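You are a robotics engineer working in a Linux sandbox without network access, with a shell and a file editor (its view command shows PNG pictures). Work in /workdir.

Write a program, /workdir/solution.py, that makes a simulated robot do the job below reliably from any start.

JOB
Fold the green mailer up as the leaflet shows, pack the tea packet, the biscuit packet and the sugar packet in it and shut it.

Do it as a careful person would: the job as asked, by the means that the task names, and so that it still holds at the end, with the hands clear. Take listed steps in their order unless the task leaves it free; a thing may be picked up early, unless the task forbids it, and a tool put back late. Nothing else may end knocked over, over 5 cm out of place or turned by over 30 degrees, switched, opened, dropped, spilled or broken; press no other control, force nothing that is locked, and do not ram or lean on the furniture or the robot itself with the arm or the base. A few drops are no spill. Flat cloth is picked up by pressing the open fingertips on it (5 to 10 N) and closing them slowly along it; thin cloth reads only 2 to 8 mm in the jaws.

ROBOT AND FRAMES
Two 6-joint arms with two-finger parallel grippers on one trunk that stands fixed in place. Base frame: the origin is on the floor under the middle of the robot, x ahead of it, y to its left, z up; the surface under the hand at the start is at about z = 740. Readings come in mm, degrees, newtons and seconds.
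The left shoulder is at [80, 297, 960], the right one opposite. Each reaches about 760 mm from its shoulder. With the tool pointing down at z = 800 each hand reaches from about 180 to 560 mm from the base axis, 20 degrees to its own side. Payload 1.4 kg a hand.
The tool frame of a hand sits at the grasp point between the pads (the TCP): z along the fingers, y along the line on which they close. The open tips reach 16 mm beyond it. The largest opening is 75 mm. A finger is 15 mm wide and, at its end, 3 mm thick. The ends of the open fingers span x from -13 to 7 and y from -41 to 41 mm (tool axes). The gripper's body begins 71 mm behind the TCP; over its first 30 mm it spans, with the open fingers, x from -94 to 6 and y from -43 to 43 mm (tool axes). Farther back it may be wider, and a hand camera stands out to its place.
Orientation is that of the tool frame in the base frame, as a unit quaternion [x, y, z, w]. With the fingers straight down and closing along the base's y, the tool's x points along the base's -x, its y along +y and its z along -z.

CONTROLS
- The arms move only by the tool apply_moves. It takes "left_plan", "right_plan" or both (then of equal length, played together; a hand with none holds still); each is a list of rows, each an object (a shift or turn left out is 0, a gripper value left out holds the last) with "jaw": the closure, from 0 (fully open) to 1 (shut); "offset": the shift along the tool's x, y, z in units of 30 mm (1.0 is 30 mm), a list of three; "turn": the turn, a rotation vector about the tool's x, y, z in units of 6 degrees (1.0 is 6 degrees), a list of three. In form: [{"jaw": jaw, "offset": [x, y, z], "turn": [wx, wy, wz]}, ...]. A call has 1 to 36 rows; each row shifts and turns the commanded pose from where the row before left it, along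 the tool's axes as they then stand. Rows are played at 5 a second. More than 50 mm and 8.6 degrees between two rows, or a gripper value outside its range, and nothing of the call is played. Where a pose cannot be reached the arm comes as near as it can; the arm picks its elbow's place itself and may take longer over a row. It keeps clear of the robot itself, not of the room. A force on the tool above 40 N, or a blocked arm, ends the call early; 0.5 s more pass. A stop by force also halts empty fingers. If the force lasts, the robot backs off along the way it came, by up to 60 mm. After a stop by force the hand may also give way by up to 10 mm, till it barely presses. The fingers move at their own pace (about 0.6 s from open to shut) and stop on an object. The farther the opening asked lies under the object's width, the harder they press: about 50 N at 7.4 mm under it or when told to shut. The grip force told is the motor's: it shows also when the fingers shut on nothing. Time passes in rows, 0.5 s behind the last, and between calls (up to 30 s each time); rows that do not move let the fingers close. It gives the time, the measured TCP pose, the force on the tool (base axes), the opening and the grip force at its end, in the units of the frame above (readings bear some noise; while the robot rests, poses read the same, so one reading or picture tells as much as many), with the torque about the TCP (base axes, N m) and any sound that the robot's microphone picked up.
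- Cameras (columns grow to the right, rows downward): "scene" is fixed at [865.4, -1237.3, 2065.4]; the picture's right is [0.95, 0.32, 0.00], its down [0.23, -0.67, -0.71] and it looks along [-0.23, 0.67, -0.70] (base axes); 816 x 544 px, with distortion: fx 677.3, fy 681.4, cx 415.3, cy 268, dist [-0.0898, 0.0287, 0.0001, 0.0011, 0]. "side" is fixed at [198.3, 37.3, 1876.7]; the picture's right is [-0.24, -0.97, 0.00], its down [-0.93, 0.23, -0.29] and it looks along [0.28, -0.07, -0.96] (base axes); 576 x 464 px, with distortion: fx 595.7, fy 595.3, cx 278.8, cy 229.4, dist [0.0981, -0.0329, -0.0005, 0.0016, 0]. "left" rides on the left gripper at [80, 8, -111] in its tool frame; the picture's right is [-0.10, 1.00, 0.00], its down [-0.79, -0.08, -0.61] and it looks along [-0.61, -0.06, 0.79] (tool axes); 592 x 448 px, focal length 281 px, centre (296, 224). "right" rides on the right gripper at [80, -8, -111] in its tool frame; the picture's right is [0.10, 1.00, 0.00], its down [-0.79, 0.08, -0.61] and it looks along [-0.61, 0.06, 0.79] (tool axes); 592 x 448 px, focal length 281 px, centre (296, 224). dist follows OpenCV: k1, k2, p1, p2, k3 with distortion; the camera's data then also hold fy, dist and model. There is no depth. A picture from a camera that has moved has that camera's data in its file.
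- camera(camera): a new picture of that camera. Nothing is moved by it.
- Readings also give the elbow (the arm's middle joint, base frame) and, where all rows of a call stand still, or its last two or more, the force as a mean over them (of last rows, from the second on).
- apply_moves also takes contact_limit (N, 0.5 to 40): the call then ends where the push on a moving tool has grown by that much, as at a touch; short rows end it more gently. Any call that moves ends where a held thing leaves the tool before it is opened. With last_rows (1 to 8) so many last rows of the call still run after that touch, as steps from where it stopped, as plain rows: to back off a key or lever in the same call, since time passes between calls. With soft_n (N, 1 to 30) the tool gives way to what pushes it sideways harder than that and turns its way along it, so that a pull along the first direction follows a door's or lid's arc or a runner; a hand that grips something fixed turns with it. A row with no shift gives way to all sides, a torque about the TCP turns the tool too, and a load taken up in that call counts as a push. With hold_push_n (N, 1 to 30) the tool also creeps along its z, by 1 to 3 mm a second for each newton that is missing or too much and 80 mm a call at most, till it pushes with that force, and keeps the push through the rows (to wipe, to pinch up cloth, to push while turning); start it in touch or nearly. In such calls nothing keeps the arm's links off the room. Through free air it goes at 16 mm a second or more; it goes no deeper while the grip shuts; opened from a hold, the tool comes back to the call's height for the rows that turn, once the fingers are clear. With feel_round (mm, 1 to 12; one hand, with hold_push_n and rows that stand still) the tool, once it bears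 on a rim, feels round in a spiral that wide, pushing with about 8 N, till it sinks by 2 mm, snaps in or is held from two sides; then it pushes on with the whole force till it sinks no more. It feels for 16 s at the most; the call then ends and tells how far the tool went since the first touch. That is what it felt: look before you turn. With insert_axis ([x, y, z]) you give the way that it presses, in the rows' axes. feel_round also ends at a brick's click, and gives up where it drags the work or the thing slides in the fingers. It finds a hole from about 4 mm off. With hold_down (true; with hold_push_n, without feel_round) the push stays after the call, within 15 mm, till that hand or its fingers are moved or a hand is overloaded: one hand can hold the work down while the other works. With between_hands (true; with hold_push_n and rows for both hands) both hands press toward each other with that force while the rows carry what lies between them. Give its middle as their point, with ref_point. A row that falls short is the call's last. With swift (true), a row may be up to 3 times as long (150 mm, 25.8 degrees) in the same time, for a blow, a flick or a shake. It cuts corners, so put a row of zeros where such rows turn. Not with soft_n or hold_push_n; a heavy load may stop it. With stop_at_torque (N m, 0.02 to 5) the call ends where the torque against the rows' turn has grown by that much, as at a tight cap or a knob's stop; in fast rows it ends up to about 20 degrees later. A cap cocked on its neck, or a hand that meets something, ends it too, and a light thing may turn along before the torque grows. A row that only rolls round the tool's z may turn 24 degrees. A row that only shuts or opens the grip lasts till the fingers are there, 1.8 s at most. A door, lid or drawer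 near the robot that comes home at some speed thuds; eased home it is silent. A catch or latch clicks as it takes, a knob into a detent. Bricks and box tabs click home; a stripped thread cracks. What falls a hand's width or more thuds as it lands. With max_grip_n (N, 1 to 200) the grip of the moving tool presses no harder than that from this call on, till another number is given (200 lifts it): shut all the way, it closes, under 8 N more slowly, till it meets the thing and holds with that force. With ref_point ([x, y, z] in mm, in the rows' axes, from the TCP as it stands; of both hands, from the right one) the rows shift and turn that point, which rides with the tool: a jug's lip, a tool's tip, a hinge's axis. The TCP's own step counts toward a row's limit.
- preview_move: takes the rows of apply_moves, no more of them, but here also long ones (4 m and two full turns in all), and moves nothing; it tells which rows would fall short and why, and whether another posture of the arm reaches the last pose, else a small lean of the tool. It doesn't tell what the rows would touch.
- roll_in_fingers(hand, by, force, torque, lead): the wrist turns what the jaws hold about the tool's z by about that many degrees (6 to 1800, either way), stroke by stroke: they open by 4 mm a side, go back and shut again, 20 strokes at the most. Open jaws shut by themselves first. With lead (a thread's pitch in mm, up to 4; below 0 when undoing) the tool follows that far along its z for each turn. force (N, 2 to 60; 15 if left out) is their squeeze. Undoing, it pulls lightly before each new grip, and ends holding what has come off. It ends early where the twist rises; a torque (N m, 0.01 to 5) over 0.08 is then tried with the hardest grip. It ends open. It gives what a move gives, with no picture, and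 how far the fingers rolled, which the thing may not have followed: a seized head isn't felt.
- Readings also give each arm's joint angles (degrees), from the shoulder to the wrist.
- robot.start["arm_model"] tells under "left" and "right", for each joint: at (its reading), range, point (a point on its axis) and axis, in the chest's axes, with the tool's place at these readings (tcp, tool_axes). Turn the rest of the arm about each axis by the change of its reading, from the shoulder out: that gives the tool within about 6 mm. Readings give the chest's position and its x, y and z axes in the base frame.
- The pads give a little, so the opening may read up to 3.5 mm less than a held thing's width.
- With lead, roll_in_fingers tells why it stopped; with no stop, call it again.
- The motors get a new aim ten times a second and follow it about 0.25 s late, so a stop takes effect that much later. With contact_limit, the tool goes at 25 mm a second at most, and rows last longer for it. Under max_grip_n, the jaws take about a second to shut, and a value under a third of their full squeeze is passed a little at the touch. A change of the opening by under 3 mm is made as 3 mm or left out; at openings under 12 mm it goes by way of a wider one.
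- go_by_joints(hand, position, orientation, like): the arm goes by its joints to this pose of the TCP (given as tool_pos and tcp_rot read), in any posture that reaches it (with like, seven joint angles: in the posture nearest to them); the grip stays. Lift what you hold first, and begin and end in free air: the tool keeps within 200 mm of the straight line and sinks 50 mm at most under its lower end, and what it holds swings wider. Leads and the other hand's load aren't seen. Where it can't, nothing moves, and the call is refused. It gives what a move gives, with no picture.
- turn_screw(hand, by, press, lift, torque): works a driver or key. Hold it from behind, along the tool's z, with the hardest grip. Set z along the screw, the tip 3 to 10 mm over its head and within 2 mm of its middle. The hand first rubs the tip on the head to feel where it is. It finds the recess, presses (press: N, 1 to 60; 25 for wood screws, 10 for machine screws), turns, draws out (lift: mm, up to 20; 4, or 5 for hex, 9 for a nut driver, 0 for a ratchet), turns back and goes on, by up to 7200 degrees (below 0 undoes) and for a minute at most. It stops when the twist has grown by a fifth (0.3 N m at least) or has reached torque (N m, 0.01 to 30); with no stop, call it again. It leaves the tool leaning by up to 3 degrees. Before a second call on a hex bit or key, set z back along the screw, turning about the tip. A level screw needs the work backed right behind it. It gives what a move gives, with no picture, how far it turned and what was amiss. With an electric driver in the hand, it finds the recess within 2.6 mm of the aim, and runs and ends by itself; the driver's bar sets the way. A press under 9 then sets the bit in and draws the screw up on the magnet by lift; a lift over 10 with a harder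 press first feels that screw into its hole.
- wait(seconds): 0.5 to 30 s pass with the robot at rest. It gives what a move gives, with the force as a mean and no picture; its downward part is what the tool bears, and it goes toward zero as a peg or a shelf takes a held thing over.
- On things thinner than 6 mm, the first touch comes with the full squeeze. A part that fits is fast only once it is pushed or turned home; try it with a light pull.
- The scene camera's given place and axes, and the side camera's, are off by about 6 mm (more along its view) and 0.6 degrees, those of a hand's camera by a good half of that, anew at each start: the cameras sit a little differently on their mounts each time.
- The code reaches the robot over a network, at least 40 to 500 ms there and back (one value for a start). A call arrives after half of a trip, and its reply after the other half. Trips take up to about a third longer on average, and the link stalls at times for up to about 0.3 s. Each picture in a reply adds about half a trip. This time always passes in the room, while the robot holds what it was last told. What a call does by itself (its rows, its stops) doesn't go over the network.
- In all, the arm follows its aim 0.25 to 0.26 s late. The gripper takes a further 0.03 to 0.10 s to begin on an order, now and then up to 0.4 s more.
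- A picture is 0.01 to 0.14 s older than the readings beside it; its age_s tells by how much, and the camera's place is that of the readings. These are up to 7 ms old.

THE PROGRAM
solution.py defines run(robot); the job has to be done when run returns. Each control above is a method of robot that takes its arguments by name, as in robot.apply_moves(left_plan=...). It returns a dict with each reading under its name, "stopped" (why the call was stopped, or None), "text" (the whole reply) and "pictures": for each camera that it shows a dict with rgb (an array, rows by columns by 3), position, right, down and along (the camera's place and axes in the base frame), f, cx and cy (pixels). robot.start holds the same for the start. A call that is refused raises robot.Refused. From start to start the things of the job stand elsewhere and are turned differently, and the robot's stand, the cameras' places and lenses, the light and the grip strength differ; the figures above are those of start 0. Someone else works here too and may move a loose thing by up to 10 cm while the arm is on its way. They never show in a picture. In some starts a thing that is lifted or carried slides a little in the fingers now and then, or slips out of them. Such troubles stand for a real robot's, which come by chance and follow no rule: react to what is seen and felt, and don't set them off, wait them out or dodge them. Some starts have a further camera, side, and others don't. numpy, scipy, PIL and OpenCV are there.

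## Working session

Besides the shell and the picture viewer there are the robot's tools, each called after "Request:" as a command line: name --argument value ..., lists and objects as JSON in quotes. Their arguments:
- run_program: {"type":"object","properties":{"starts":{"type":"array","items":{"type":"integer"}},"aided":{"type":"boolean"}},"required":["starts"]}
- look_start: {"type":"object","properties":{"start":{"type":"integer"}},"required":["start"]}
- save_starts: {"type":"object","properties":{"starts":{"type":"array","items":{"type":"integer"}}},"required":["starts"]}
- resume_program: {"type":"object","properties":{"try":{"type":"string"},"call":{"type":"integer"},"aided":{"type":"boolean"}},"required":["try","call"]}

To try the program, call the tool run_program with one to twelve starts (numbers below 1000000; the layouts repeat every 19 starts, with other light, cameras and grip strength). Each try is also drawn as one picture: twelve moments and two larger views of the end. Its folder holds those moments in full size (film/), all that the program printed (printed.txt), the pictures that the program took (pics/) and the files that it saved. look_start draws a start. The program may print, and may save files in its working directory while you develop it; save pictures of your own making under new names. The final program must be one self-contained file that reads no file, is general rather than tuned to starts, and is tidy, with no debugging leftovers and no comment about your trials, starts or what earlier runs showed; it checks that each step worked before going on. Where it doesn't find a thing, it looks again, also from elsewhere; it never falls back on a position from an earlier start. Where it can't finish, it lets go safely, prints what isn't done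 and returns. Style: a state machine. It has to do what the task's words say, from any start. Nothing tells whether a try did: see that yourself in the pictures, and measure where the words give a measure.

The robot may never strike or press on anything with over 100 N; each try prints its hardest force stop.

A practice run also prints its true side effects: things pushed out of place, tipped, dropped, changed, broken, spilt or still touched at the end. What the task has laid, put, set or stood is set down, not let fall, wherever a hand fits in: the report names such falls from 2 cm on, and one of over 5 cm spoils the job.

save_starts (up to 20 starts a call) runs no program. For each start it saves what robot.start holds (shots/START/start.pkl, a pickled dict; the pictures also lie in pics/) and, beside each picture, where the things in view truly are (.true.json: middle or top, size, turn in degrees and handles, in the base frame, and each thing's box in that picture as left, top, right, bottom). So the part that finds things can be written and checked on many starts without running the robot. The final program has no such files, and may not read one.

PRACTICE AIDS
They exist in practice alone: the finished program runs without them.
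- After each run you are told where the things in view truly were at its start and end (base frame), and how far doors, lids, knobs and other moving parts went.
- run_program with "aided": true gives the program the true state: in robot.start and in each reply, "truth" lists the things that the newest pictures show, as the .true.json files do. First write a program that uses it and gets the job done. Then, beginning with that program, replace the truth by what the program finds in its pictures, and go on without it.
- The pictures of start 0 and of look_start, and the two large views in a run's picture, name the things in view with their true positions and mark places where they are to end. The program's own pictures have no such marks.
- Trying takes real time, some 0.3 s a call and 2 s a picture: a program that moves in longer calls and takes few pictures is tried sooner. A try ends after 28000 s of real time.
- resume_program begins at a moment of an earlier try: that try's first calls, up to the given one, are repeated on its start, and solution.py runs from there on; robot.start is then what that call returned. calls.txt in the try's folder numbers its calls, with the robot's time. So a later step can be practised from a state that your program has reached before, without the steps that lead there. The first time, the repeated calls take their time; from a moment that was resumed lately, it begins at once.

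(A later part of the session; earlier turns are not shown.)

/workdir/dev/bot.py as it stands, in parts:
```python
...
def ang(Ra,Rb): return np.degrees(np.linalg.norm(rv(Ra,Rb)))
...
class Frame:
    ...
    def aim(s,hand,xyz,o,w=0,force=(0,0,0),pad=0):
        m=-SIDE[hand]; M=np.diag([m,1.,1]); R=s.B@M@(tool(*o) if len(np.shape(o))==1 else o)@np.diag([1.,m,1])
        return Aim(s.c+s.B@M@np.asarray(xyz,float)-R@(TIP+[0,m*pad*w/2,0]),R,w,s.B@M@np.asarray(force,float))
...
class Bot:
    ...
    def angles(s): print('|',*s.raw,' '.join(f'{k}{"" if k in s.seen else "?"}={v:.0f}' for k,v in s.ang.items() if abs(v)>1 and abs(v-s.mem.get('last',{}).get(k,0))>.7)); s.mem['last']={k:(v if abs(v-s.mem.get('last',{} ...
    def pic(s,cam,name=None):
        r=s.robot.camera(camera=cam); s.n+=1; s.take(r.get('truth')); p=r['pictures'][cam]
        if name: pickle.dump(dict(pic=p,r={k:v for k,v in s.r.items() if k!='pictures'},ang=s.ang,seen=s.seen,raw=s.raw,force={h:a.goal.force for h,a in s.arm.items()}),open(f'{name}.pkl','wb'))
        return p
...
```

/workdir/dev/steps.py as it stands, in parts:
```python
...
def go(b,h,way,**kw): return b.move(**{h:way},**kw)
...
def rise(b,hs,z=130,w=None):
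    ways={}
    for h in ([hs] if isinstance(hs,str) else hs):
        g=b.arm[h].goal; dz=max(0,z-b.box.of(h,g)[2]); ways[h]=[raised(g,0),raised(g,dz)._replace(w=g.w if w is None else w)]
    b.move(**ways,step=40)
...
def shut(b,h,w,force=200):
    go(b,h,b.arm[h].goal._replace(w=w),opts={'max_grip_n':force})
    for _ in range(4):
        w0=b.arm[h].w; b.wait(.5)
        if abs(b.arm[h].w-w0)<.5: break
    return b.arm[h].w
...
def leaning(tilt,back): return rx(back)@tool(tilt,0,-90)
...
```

View /workdir/tmp/a.png

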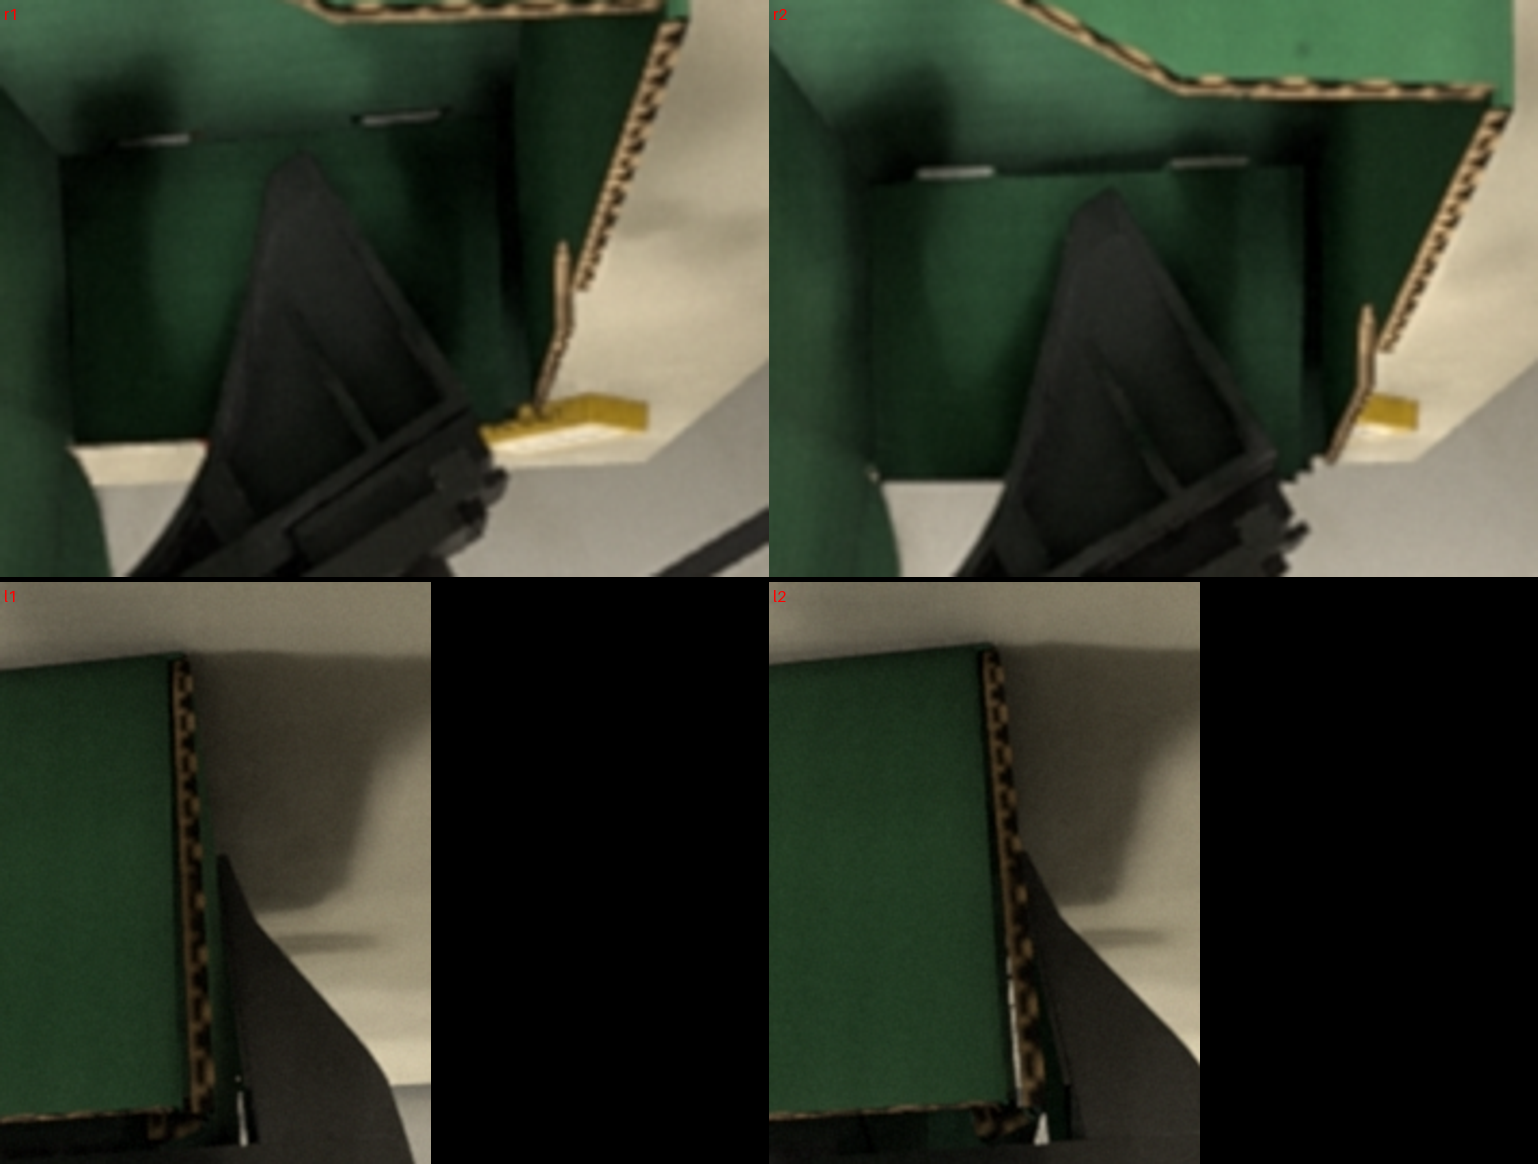

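```bash
cd /workdir; cat > solution.py <<'E'
import sys; sys.path.insert(0,'/workdir/dev')
from steps import *
def run(robot):
    b=Bot(robot,('050','r1')); box=b.box
    A=lambda f,w=0,z=16:box.aim(L,(90,14,z),leaning(0,30),w,(0,.1*f,-f))
    go(b,L,box.aim(L,(90,-8,38),leaning(0,18),15),tag='centre',hold=3)
    go(b,L,A(0,15,20),step=8,tag='deep'); rise(b,R,130)
    print(shut(b,L,0,3))
    for f in (15,24,30,36):
        go(b,L,A(f),tag=f'down {f}',hold=3); print(b.ang['topL'],b.ang['innerL'],b.ang['outerL'])
    print(b.r['text'][:900]); print([k for k in b.r if not k.startswith(('left','right'))])
    b.pic('right','r1'); go(b,L,A(36),tag='squeeze',hold=8,opts={'max_grip_n':25}); print(b.ang['topL'],b.ang['innerL'],b.ang['outerL'])
    go(b,L,A(12),tag='easy'); shut(b,L,24); b.angles(); b.pic('right','r2')
E
```

```text
(no output)
```

Request:
resume_program --try "050_start12" --call 232 --aided true

```text
start 12: the program ran to its end; ended at 535 s after 15 calls; force stops 0; side effects: tp box left inner is still touched; tp box left roll is still touched; tp box does not stay where it was left; picture: runs/053_start12/film.png
truly, at the start (base frame, mm): green mailer middle [408.0, 50.0, 741.0], turned -90.0 degrees; tea packet middle [303.0, 476.0, 748.0], turned 45.0 degrees; green mailer inside top [412.0, 50.0, 743.0], turned -90.0 degrees; biscuit packet middle [433.0, 354.0, 748.0], turned -27.0 degrees; sugar packet middle [297.0, -202.0, 748.0], turned -116.0 degrees; green mailer right front ear middle [314.0, -67.0, 741.0], turned to -0.0 degrees (shut 90.0, open 0.0); green mailer front wall middle [313.0, 49.0, 741.0], turned to -0.0 degrees (shut 90.0, open 0.0); green mailer right outer wall middle [408.0, -80.0, 741.0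], turned to -0.0 degrees (shut 90.0, open 0.0); green mailer left inner wall middle [407.0, 259.0, 741.0], turned to 0.0 degrees (shut 90.0, open 0.0); green mailer right wall top middle [408.0, -120.0, 741.0], turned to 0.0 degrees (shut 90.0, open 0.0); green mailer left wall top middle [407.0, 220.0, 741.0], turned to 0.0 degrees (shut 90.0, open 0.0); green mailer left front ear middle [313.0, 166.0, 741.0], turned to -0.0 degrees (shut 90.0, open 0.0); green mailer right inner wall middle [408.0, -159.0, 741.0], turned to 0.0 degrees (shut 90.0, open 0.0); green mailer left outer wall middle [407.0, 180.0, 741.0], turned to -0.0 degrees (shut 90.0, open 0.0); green mailer right back ear middle [502.0, -66.0, 741.0], turned to 0.0 degrees (shut 90.0, open 0.0); green mailer back wall middle [503.0, 50.0, 741.0], turned to -0.0 degrees (shut 90.0, open 0.0)
truly, at the end (base frame, mm): green mailer middle [418.0, -4.0, 750.0], turned -91.0 degrees; tea packet middle [303.0, 476.0, 748.0], turned 45.0 degrees; green mailer inside top [422.0, -4.0, 751.0], turned -91.0 degrees; biscuit packet middle [468.0, 452.0, 748.0], turned 0.0 degrees; sugar packet middle [403.0, -396.0, 748.0], turned 180.0 degrees; green mailer left outer wall middle [419.0, 92.0, 778.0], turned to 89.6 degrees (shut 90.0, open 0.0); green mailer left inner wall middle [419.0, 82.0, 782.0], turned to 104.0 degrees (shut 90.0, open 0.0); green mailer left front ear middle [384.0, 89.0, 778.0], turned to 89.5 degrees (shut 90.0, open 0.0); green mailer left wall top middle [419.0, 92.0, 816.0], turned to 69.2 degrees (shut 90.0, open 0.0); green mailer right front ear middle [381.0, -94.0, 795.0], turned to 81.8 degrees (shut 90.0, open 0.0); green mailer right lid wing middle [482.0, -102.0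, 889.0], turned to 0.1 degrees (shut 90.0, open 0.0); green mailer front wall middle [356.0, 0.0, 786.0], turned to 85.8 degrees (shut 90.0, open 0.0); green mailer right back ear middle [449.0, -98.0, 793.0], turned to 74.6 degrees (shut 90.0, open 0.0); green mailer back wall middle [476.0, -2.0, 787.0], turned to 91.1 degrees (shut 90.0, open 0.0); green mailer lid middle [483.0, 7.0, 879.0], turned to -9.4 degrees (shut 90.0, open 0.0); green mailer left lid wing middle [485.0, 115.0, 869.0], turned to -1.3 degrees (shut 90.0, open 0.0)
truly, parts that move: green mailer right front ear turns from 90 (shut) to 0 (open) degrees: -0 at the start, -0 to 81.8 on the way, 81.8 at the end; green mailer front wall turns from 90 (shut) to 0 (open) degrees: -0 at the start, -0 to 87.2 on the way, 85.8 at the end; green mailer right outer wall turns from 90 (shut) to 0 (open) degrees: -0 at the start, -0 to 2 on the way, 0 at the end; green mailer left inner wall turns from 90 (shut) to 0 (open) degrees: 0 at the start, 0 to 124.1 on the way, 104 at the end; green mailer right wall top turns from 90 (shut) to 0 (open) degrees: 0 at the start, 0 to 0 on the way, 0 at the end; green mailer left wall top turns from 90 (shut) to 0 (open) degrees: 0 at the start, 0 to 70 on the way, 69.2 at the end; green mailer left front ear turns from 90 (shut) to 0 (open) degrees: -0 at the start, -0 to 90 on the way, 89.5 at the end; green mailer right inner wall turns from 90 (shut) to 0 (open) degrees: 0 at the start, 0 to 0 on the way, 0 at the end
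233 centre l at[83.8 -7.3 43. ] e[-3.3  2.7  5. ] F[ 2.1 -1.4 -1.9] w15 | [403.0, -2.0, 745.0] -89.0 2 front=86 outerR=2 innerL=124 topL=47 bearR=76
234 deep l at[86.6 -2.6 25.7] e[-7.4  4.2  5.7] F[ 0.7 -0.7  5.2] w15 | [412.0, -9.0, 741.0] -95.0 0 topL=51 bearR=75
11.6
238 down 15 l at[89.1 -3.2 14.1] e[-1.1  3.  -1.9] F[-0.1 -1.5 17. ] w9 | [418.0, -5.0, 742.0] -91.0 0 innerL=119 topL=61
60.7 119.0 90.3
239 down 24 l at[90.7 -5.3 12. ] e[ 0.6  0.8 -4. ] F[-1.3 -0.4 21.7] w9 | [418.0, -5.0, 742.0] -91.0 0 innerL=117 topL=63
63.1 116.7 90.2
240 down 30 l at[91.7 -7.2  7.4] e[ 1.6 -1.1 -8.6] F[-1.8 -0.8 27.2] w9 | [418.0, -5.0, 742.0] -91.0 1 innerL=112 topL=68
68.2 111.8 90.0
241 down 36 l at[92.1 -7.   6.5] e[ 2.  -0.9 -9.5] F[-1.8  0.  35.2] w9 | [418.0, -5.0, 743.0] -91.0 1 innerL=110 topL=70
69.8 110.2 90.0
t: 527.4
left_tool_pos: [399.1, 91.3, 754.8]
left_tcp_rot: [-0.006, 0.972, 0.001, 0.234]
left_force: [0.0, -1.8, 35.2]
left_mean force: [-0.24, -1.69, 35.43]
left_torque: [0.09, 0.74, 0.06]
left_grip_width: 9.2
left_grasp_force: 5.7
left_joint angles: [34.6, 34.4, 0.0, 117.0, 5.9, 105.1, 32.2]
left_elbow: [198.9, 204.2, 1177.9]
right_tool_pos: [389.1, -73.1, 888.0]
right_tcp_rot: [-0.527, 0.677, 0.365, 0.361]
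right_force: [0.1, 0.2, -1.2]
right_mean force: [-0.17, 0.17, -1.48]
right_torque: [-0.06, -0.09, -0.02]
right_grip_width: 70.5
right_grasp_force: 0.0
right_joint angles: [17.5, 15.1, 0.0, 125.4, 2.0, 36.5, -39.0]
right_elbow: [145.1, -273.1, 1214.9]
left joints allow a turn about the tool's z of: [160.0, -80.0]
chest position: [-0.4, -0.1, 960.2]
chest axes: [[1.0, 0.0, 0.0005], [0.0, 1.0, 0.0001], [-0.0005, -0.0001, 1.0]]
['stopped', 'text', 't', 'chest position', 'chest axes', 'truth', 'pictures']
243 squeeze l at[92.1 -7.5  5.8] e[  2.   -1.4 -10.2] F[-0.4 -1.7 35.3] w9 | [418.0, -5.0, 742.0] -91.0 1 
70.0 110.0 89.9
244 easy l at[89.9 -2.7 13.8] e[-0.3  3.5 -2.2] F[-0.6  0.1 10.7] w9 | [418.0, -5.0, 742.0] -91.0 1 
| [418.0, -4.0, 750.0] -91.0 5 innerL=104 outerL=90
```

```bash
cd /workdir; ls; ls dev runs | head -120; wc -l dev/*.py; cat solution.py
```

```text
dev
pics
runs
shots
solution.py
start0
tmp
dev:
__pycache__
avg.py
bot.py
calfit.py
calfit2.py
common.py
d.py
dry.py
geo.py
herr.py
kin.py
lib.py
m.py
model.py
mont.py
out.sh
plan.py
steps.py

runs:
002_start0
003_start12
004_start12
005_start12
006_start9
007_start12
008_start12
009_start12
010_start12
011_start12
012_start12
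013_start12
014_start12
015_start12
016_start12
017_start12
017_start31
018_start12
019_start12
020_start12
021_start12
022_start12
023_start12
024_start12
025_start12
026_start12
027_start12
028_start12
029_start12
030_start12
031_start12
032_start12
033_start12
034_start12
035_start12
036_start12
037_start12
038_start12
039_start12
040_start12
041_start12
042_start12
043_start12
044_start12
045_start12
046_start12
047_start12
048_start12
049_start12
050_start12
051_start12
052_start12
053_start12
   20 dev/avg.py
  150 dev/bot.py
   29 dev/calfit.py
   25 dev/calfit2.py
   21 dev/common.py
    8 dev/d.py
   37 dev/dry.py
   82 dev/geo.py
   18 dev/herr.py
   39 dev/kin.py
  108 dev/lib.py
   11 dev/m.py
   72 dev/model.py
   18 dev/mont.py
   91 dev/plan.py
  212 dev/steps.py
  941 total
import sys; sys.path.insert(0,'/workdir/dev')
from steps import *
def run(robot):
    b=Bot(robot,('050','r1')); box=b.box
    A=lambda f,w=0,z=16:box.aim(L,(90,14,z),leaning(0,30),w,(0,.1*f,-f))
    go(b,L,box.aim(L,(90,-8,38),leaning(0,18),15),tag='centre',hold=3)
    go(b,L,A(0,15,20),step=8,tag='deep'); rise(b,R,130)
    print(shut(b,L,0,3))
    for f in (15,24,30,36):
        go(b,L,A(f),tag=f'down {f}',hold=3); print(b.ang['topL'],b.ang['innerL'],b.ang['outerL'])
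    print(b.r['text'][:900]); print([k for k in b.r if not k.startswith(('left','right'))])
    b.pic('right','r1'); go(b,L,A(36),tag='squeeze',hold=8,opts={'max_grip_n':25}); print(b.ang['topL'],b.ang['innerL'],b.ang['outerL'])
    go(b,L,A(12),tag='easy'); shut(b,L,24); b.angles(); b.pic('right','r2')
```

```bash
cd /workdir; cat dev/bot.py
```

```text
import numpy as np, pickle, re, glob
from collections import namedtuple
from kin import *
np.set_printoptions(precision=1,suppress=True,linewidth=200)
GIVE=np.degrees(1/np.array([80,80,80,20,17,10.]))
FLEX=np.array([0,0,.05,.5,.3,.8])
STICK=np.array([.38,.35,.3,.6,.65,.6]); RUB=np.array([.115,.115,.115,.4,.8,.8])
SLOW=np.array([0,0,0,.6,.1,.3])
TIP=np.array([0.5,0,15.])
DRY=[]; LOG=[]
Aim=namedtuple('Aim','p R w force')
def cs(a): return np.cos(np.radians(a))
def sn(a): return np.sin(np.radians(a))
def rv(Ra,Rb): return Rot.from_matrix(Ra.T@Rb).as_rotvec()
def ang(Ra,Rb): return np.degrees(np.linalg.norm(rv(Ra,Rb)))
def blend(a,b,u):
    R=a.R@rotv(rv(a.R,b.R)*u)
    return Aim((1-u)*(a.p+a.R@TIP)+u*(b.p+b.R@TIP)-R@TIP,R,a.w+(b.w-a.w)*u,a.force+(b.force-a.force)*u)
def tool(tilt,az,roll): return rz(az)@ry(tilt)@rz(roll)@np.diag([1.,-1,-1])
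def weights(hand,q):
    p,R,pts,B=fk(hand,q,True); axes=[np.array([0,0,-SIDE[hand]]),B[:,1],B[:,1],B[:,1],-SIDE[hand]*B[:,0],-SIDE[hand]*R[:,2]]
    piv=[pts[0],pts[0],pts[1],pts[2],pts[3],pts[3]]
    parts=[(1.0,p+R@[-30,0,-110],5),(1.2,(pts[0]+pts[1])/2,1),(.8,(pts[1]+pts[2])/2,2),(.5,pts[2],2),(.4,pts[3],3)]
    return np.array([[m*.0098*(j<=k)*((c-o)[0]*a[1]-(c-o)[1]*a[0]) for j,(o,a) in enumerate(zip(piv,axes))] for m,c,k in parts])
def sag(hand,q): return FLEX*weights(hand,q)[0]
def friction(hand,q,torque,lead):
    g=weights(hand,q).sum(0)
    return lead*(STICK+RUB*np.abs(g-torque))+np.array([0,.2-.03*g[1],-.1,0,0,0])
def clearance(o,w=0,pad=0,toward=(0,0,-1)):
    R=tool(*o) if len(np.shape(o))==1 else o
    ys=(0,2*pad) if pad and w>5 else (-w/2-2,w/2+2)
    return max(R@[x-TIP[0],y,16-TIP[2]]@toward for x in (-4.5,6.5) for y in ys)
class Halt(Exception): pass
class Frame:
    def __init__(s,c,B): s.c,s.B=np.array(c,float),B
    def aim(s,hand,xyz,o,w=0,force=(0,0,0),pad=0):
        m=-SIDE[hand]; M=np.diag([m,1.,1]); R=s.B@M@(tool(*o) if len(np.shape(o))==1 else o)@np.diag([1.,m,1])
        return Aim(s.c+s.B@M@np.asarray(xyz,float)-R@(TIP+[0,m*pad*w/2,0]),R,w,s.B@M@np.asarray(force,float))
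    def of(s,hand,a,pad=0):
        m=-SIDE[hand]; return s.B.T@(a.p+a.R@(TIP+[0,m*pad*a.w/2,0])-s.c)*[m,1,1]
class Arm:
    def __init__(s,hand,r):
        s.hand=hand; s.offset=np.zeros(6); s.lead=np.zeros(6); s.read(r)
        s.sent=Aim(*pose(r,hand),r[hand+'_grip_width'],np.zeros(3)); s.goal=s.here()
    def read(s,r): s.q=q6(r,s.hand); s.w=r[s.hand+'_grip_width']; s.F=np.array(r[s.hand+'_force']); s.raw=pose(r,s.hand)
    def here(s,force=np.zeros(3)):
        q=s.q+s.offset+sag(s.hand,s.q)-FLEX*(jac(s.hand,s.q,TIP)[:3].T@force)
        return Aim(*fk(s.hand,q),s.w,np.array(force,float))
    def plan(s,a):
        q,margin=ik(s.hand,a.p,a.R)
        if margin<0 and not DRY: print('IK!',s.hand,round(margin),q)
        torque=jac(s.hand,q,TIP)[:3].T@a.force
        return q-s.offset-sag(s.hand,q)+FLEX*torque,torque
    def commands(s,start,path):
        out=[]; last,load=s.plan(start)
        if not start.force.any(): last=s.q
        for k,a in enumerate(path):
            q,torque=s.plan(a); change=q-last+.1*GIVE*(torque-load)
            moves=np.abs(change)>.08; s.lead=np.where(moves,np.sign(change),s.lead)
            extra=friction(s.hand,q,torque,s.lead)
            rows=[np.where(moves,last,q)+GIVE*load]*(k==0)+[q+GIVE*torque+SLOW*(q-last)]+[q+GIVE*torque]*(k==len(path)-1)
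            out+=[Aim(*fk(s.hand,np.clip(x+extra,LO+.5,HI-.5)),a.w,a.force) for x in rows]
            last=np.where(moves,q,last); load=np.where(moves,torque,load)
        return out
class Bot:
    def __init__(s,robot,state=None):
        s.robot=robot; s.r=robot.start; s.truth=robot.start.get('truth'); s.n=0; s.mem={}; s.quiet=False; s.ang={}
        s.arm={h:Arm(h,s.r) for h in SIDE}
        s.arm['left'].offset=np.array([.72,-.2,-.2,-.35,1.7,-.25]); s.arm['right'].offset=np.array([.25,.8,-.7,.7,1.55,-.7])
        for a in s.arm.values(): a.goal=a.here()
        if state: s.__dict__.update(pickle.load(open(glob.glob(f'/workdir/runs/{state[0]}*/state_{state[1]}.pkl')[0],'rb')))
        s.take(s.truth)
    def save(s,name):
        pickle.dump(dict(arm=s.arm,n=s.n,mem=s.mem,ang=s.ang,box=s.box,raw=s.raw),open(f'state_{name}.pkl','wb')); pickle.dump(LOG,open('log.pkl','wb')); print('SAVED',name,'call',s.n)
    def take(s,truth):
        s.seen=[]
        for t in truth or []:
            if t['name']=='green mailer': s.box=Frame([*t['centre'][:2],740],rz(t['yaw'])); s.raw=(t['centre'],t['yaw'],t['tilt'])
            elif 'packet' in t['name'] and 'size' in t and 'centre' in t: s.mem[t['name'].split()[0]]=(np.array(t['centre']),t['yaw'],t['size'])
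            elif 'now' in t:
                w=t['name'].split()[2:]; side={'left':'L','right':'R'}.get(w[0],''); w=' '.join(w[1:] if side else w)
                n={'front wall':'front','back wall':'back','lid':'lid','front ear':'fear','back ear':'bear','outer wall':'outer','inner wall':'inner','wall top':'top','lid wing':'wing'}.get(w,'tuck')+side
                s.ang[n]=t['now']; s.seen.append(n)
    def got(s,r):
        s.r=r; s.n+=1; s.take(r.get('truth'))
        for a in s.arm.values(): a.read(r)
    def move(s,step=25,turn=6,hold=0,tag='',opts={},again=1,**ways):
        seq={}; paths={}
        for h,way in ways.items():
            arm=s.arm[h]; path=[]; start=arm.goal
            for b in ([way] if isinstance(way,Aim) else way):
                a=arm.goal; n=max(1,int(np.ceil(max(np.linalg.norm(b.p+b.R@TIP-a.p-a.R@TIP)/step,ang(a.R,b.R)/turn,np.linalg.norm(b.force-a.force)/6))))
                path+=[blend(a,b,k/n) for k in range(1,n+1)]; arm.goal=b
            seq[h]=arm.commands(start,path); paths[h]=path
        n=max(map(len,seq.values()))+hold; rows={h:[] for h in seq}; prev={h:s.arm[h].sent for h in seq}
        for k in range(n):
            nxt={h:v[min(k,len(v)-1)] for h,v in seq.items()}
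            m=max(1,*(int(np.ceil(max(np.linalg.norm(nxt[h].p-prev[h].p)/48,ang(nxt[h].R,prev[h].R)/8.4))) for h in seq))
            for h in seq: rows[h]+=[blend(prev[h],nxt[h],(i+1)/m) for i in range(m)]
            prev=nxt
        if s.check(rows,paths,tag): return s.r
        for i in range(0,len(rows[h]),36):
            args={}; chain={h:[s.arm[h].sent]+rows[h][i:i+36] for h in rows}
            for h,c in chain.items():
                args[h+'_plan']=[{'offset':(a.R.T@(b.p-a.p)/30).tolist(),'turn':(np.degrees(rv(a.R,b.R))/6).tolist(),'jaw':float(np.clip(1-b.w/75,0,1))} for a,b in zip(c,c[1:])]; s.arm[h].sent=c[-1]
            s.got(s.robot.apply_moves(**args,**opts))
            extra=[l for l in s.r['text'].split('\n') if not re.match(r'(stops so far|t:|left_|right_|chest|left joints|right joints)',l)]
            if extra: print('  !',' | '.join(extra)[:150])
            lost=[h for h in SIDE if h+' hand out of reach' in s.r['text']]
            why=s.r['stopped']
            if why or lost:
                for h in SIDE: a=s.arm[h]; print('  halt',h,s.box.of(h,a.here()),s.box.B.T@a.F,s.r[h+'_torque'],a.w)
                held={h:a.goal for h,a in s.arm.items() if h not in ways}
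                for h in (SIDE if why else lost): s.resync(h)
                if not(again and why and 'passed its limit' in why): raise Halt(why or 'out of reach')
                if held: s.move(again=0,**held)
                rest={h:p[int(np.argmin([np.linalg.norm(a.p-s.arm[h].goal.p) for a in p])):] for h,p in paths.items()}
                return s.move(step,turn,hold,tag,opts,again-1,**rest)
        for h in ways:
            a=s.arm[h]
            if not a.goal.force.any() and not DRY: LOG.append((s.n,h,tag,a.plan(a.goal)[0],a.q.copy(),a.lead.copy(),ik(h,*a.sent[:2])[0]))
        if tag:
            for h in ways:
                a=s.arm[h]; t=a.here(a.goal.force); m=[-SIDE[h],1,1]
                print(f'{s.n} {tag} {h[0]} at{s.box.of(h,t)} e{s.box.of(h,t)-s.box.of(h,a.goal._replace(w=t.w))} F{s.box.B.T@a.F*m} w{a.w:.0f}',end=' ')
            s.angles()
        return s.r
    def settle(s,hs,within=2.0):
        for h in ([hs] if isinstance(hs,str) else hs):
            a=s.arm[h]
            for _ in range(3):
                t=a.here(a.goal.force); e=t.p+t.R@TIP-a.goal.p-a.goal.R@TIP
                if DRY or not within<np.linalg.norm(e)<20: break
                dq=a.plan(a.goal)[0]-a.q; cmd=ik(h,*a.sent[:2])[0]; act=np.abs(dq)>.12; turn=act&(np.sign(dq)!=a.lead)
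                print('   settle',h[0],e)
                full=np.abs(friction(h,a.q,0,np.sign(dq))); cmd=np.where(turn,a.q+dq+np.sign(dq)*np.clip(np.abs(cmd-a.q),.6*full,full),cmd+act*dq); a.lead=np.where(act,np.sign(dq),a.lead)
                b=Aim(*fk(h,cmd),a.sent.w,a.sent.force); row={'offset':(a.sent.R.T@(b.p-a.sent.p)/30).tolist(),'turn':(np.degrees(rv(a.sent.R,b.R))/6).tolist()}
                s.got(s.robot.apply_moves(**{h+'_plan':[row]})); a.sent=b
    def resync(s,h):
        arm=s.arm[h]; p,R=arm.raw; p=p+[0,0,4]
        try: s.got(s.robot.go_by_joints(hand=h,position=p.tolist(),orientation=Rot.from_matrix(R).as_quat().tolist()))
        except s.robot.Refused as e: print('refused',e); p,R=arm.raw
        arm.sent=Aim(p,R,arm.sent.w,np.zeros(3)); arm.goal=arm.here()._replace(w=arm.sent.w); arm.lead*=0
    def check(s,rows,paths,tag): return False
    def angles(s): print('|',*s.raw,' '.join(f'{k}{"" if k in s.seen else "?"}={v:.0f}' for k,v in s.ang.items() if abs(v)>1 and abs(v-s.mem.get('last',{}).get(k,0))>.7)); s.mem['last']={k:(v if abs(v-s.mem.get('last',{}).get(k,0))>.7 else s.mem.get('last',{}).get(k,0)) for k,v in s.ang.items()}
    def pic(s,cam,name=None):
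        r=s.robot.camera(camera=cam); s.n+=1; s.take(r.get('truth')); p=r['pictures'][cam]
        if name: pickle.dump(dict(pic=p,r={k:v for k,v in s.r.items() if k!='pictures'},ang=s.ang,seen=s.seen,raw=s.raw,force={h:a.goal.force for h,a in s.arm.items()}),open(f'{name}.pkl','wb'))
        return p
    def wait(s,t=0.5): s.got(s.robot.wait(seconds=t))
```

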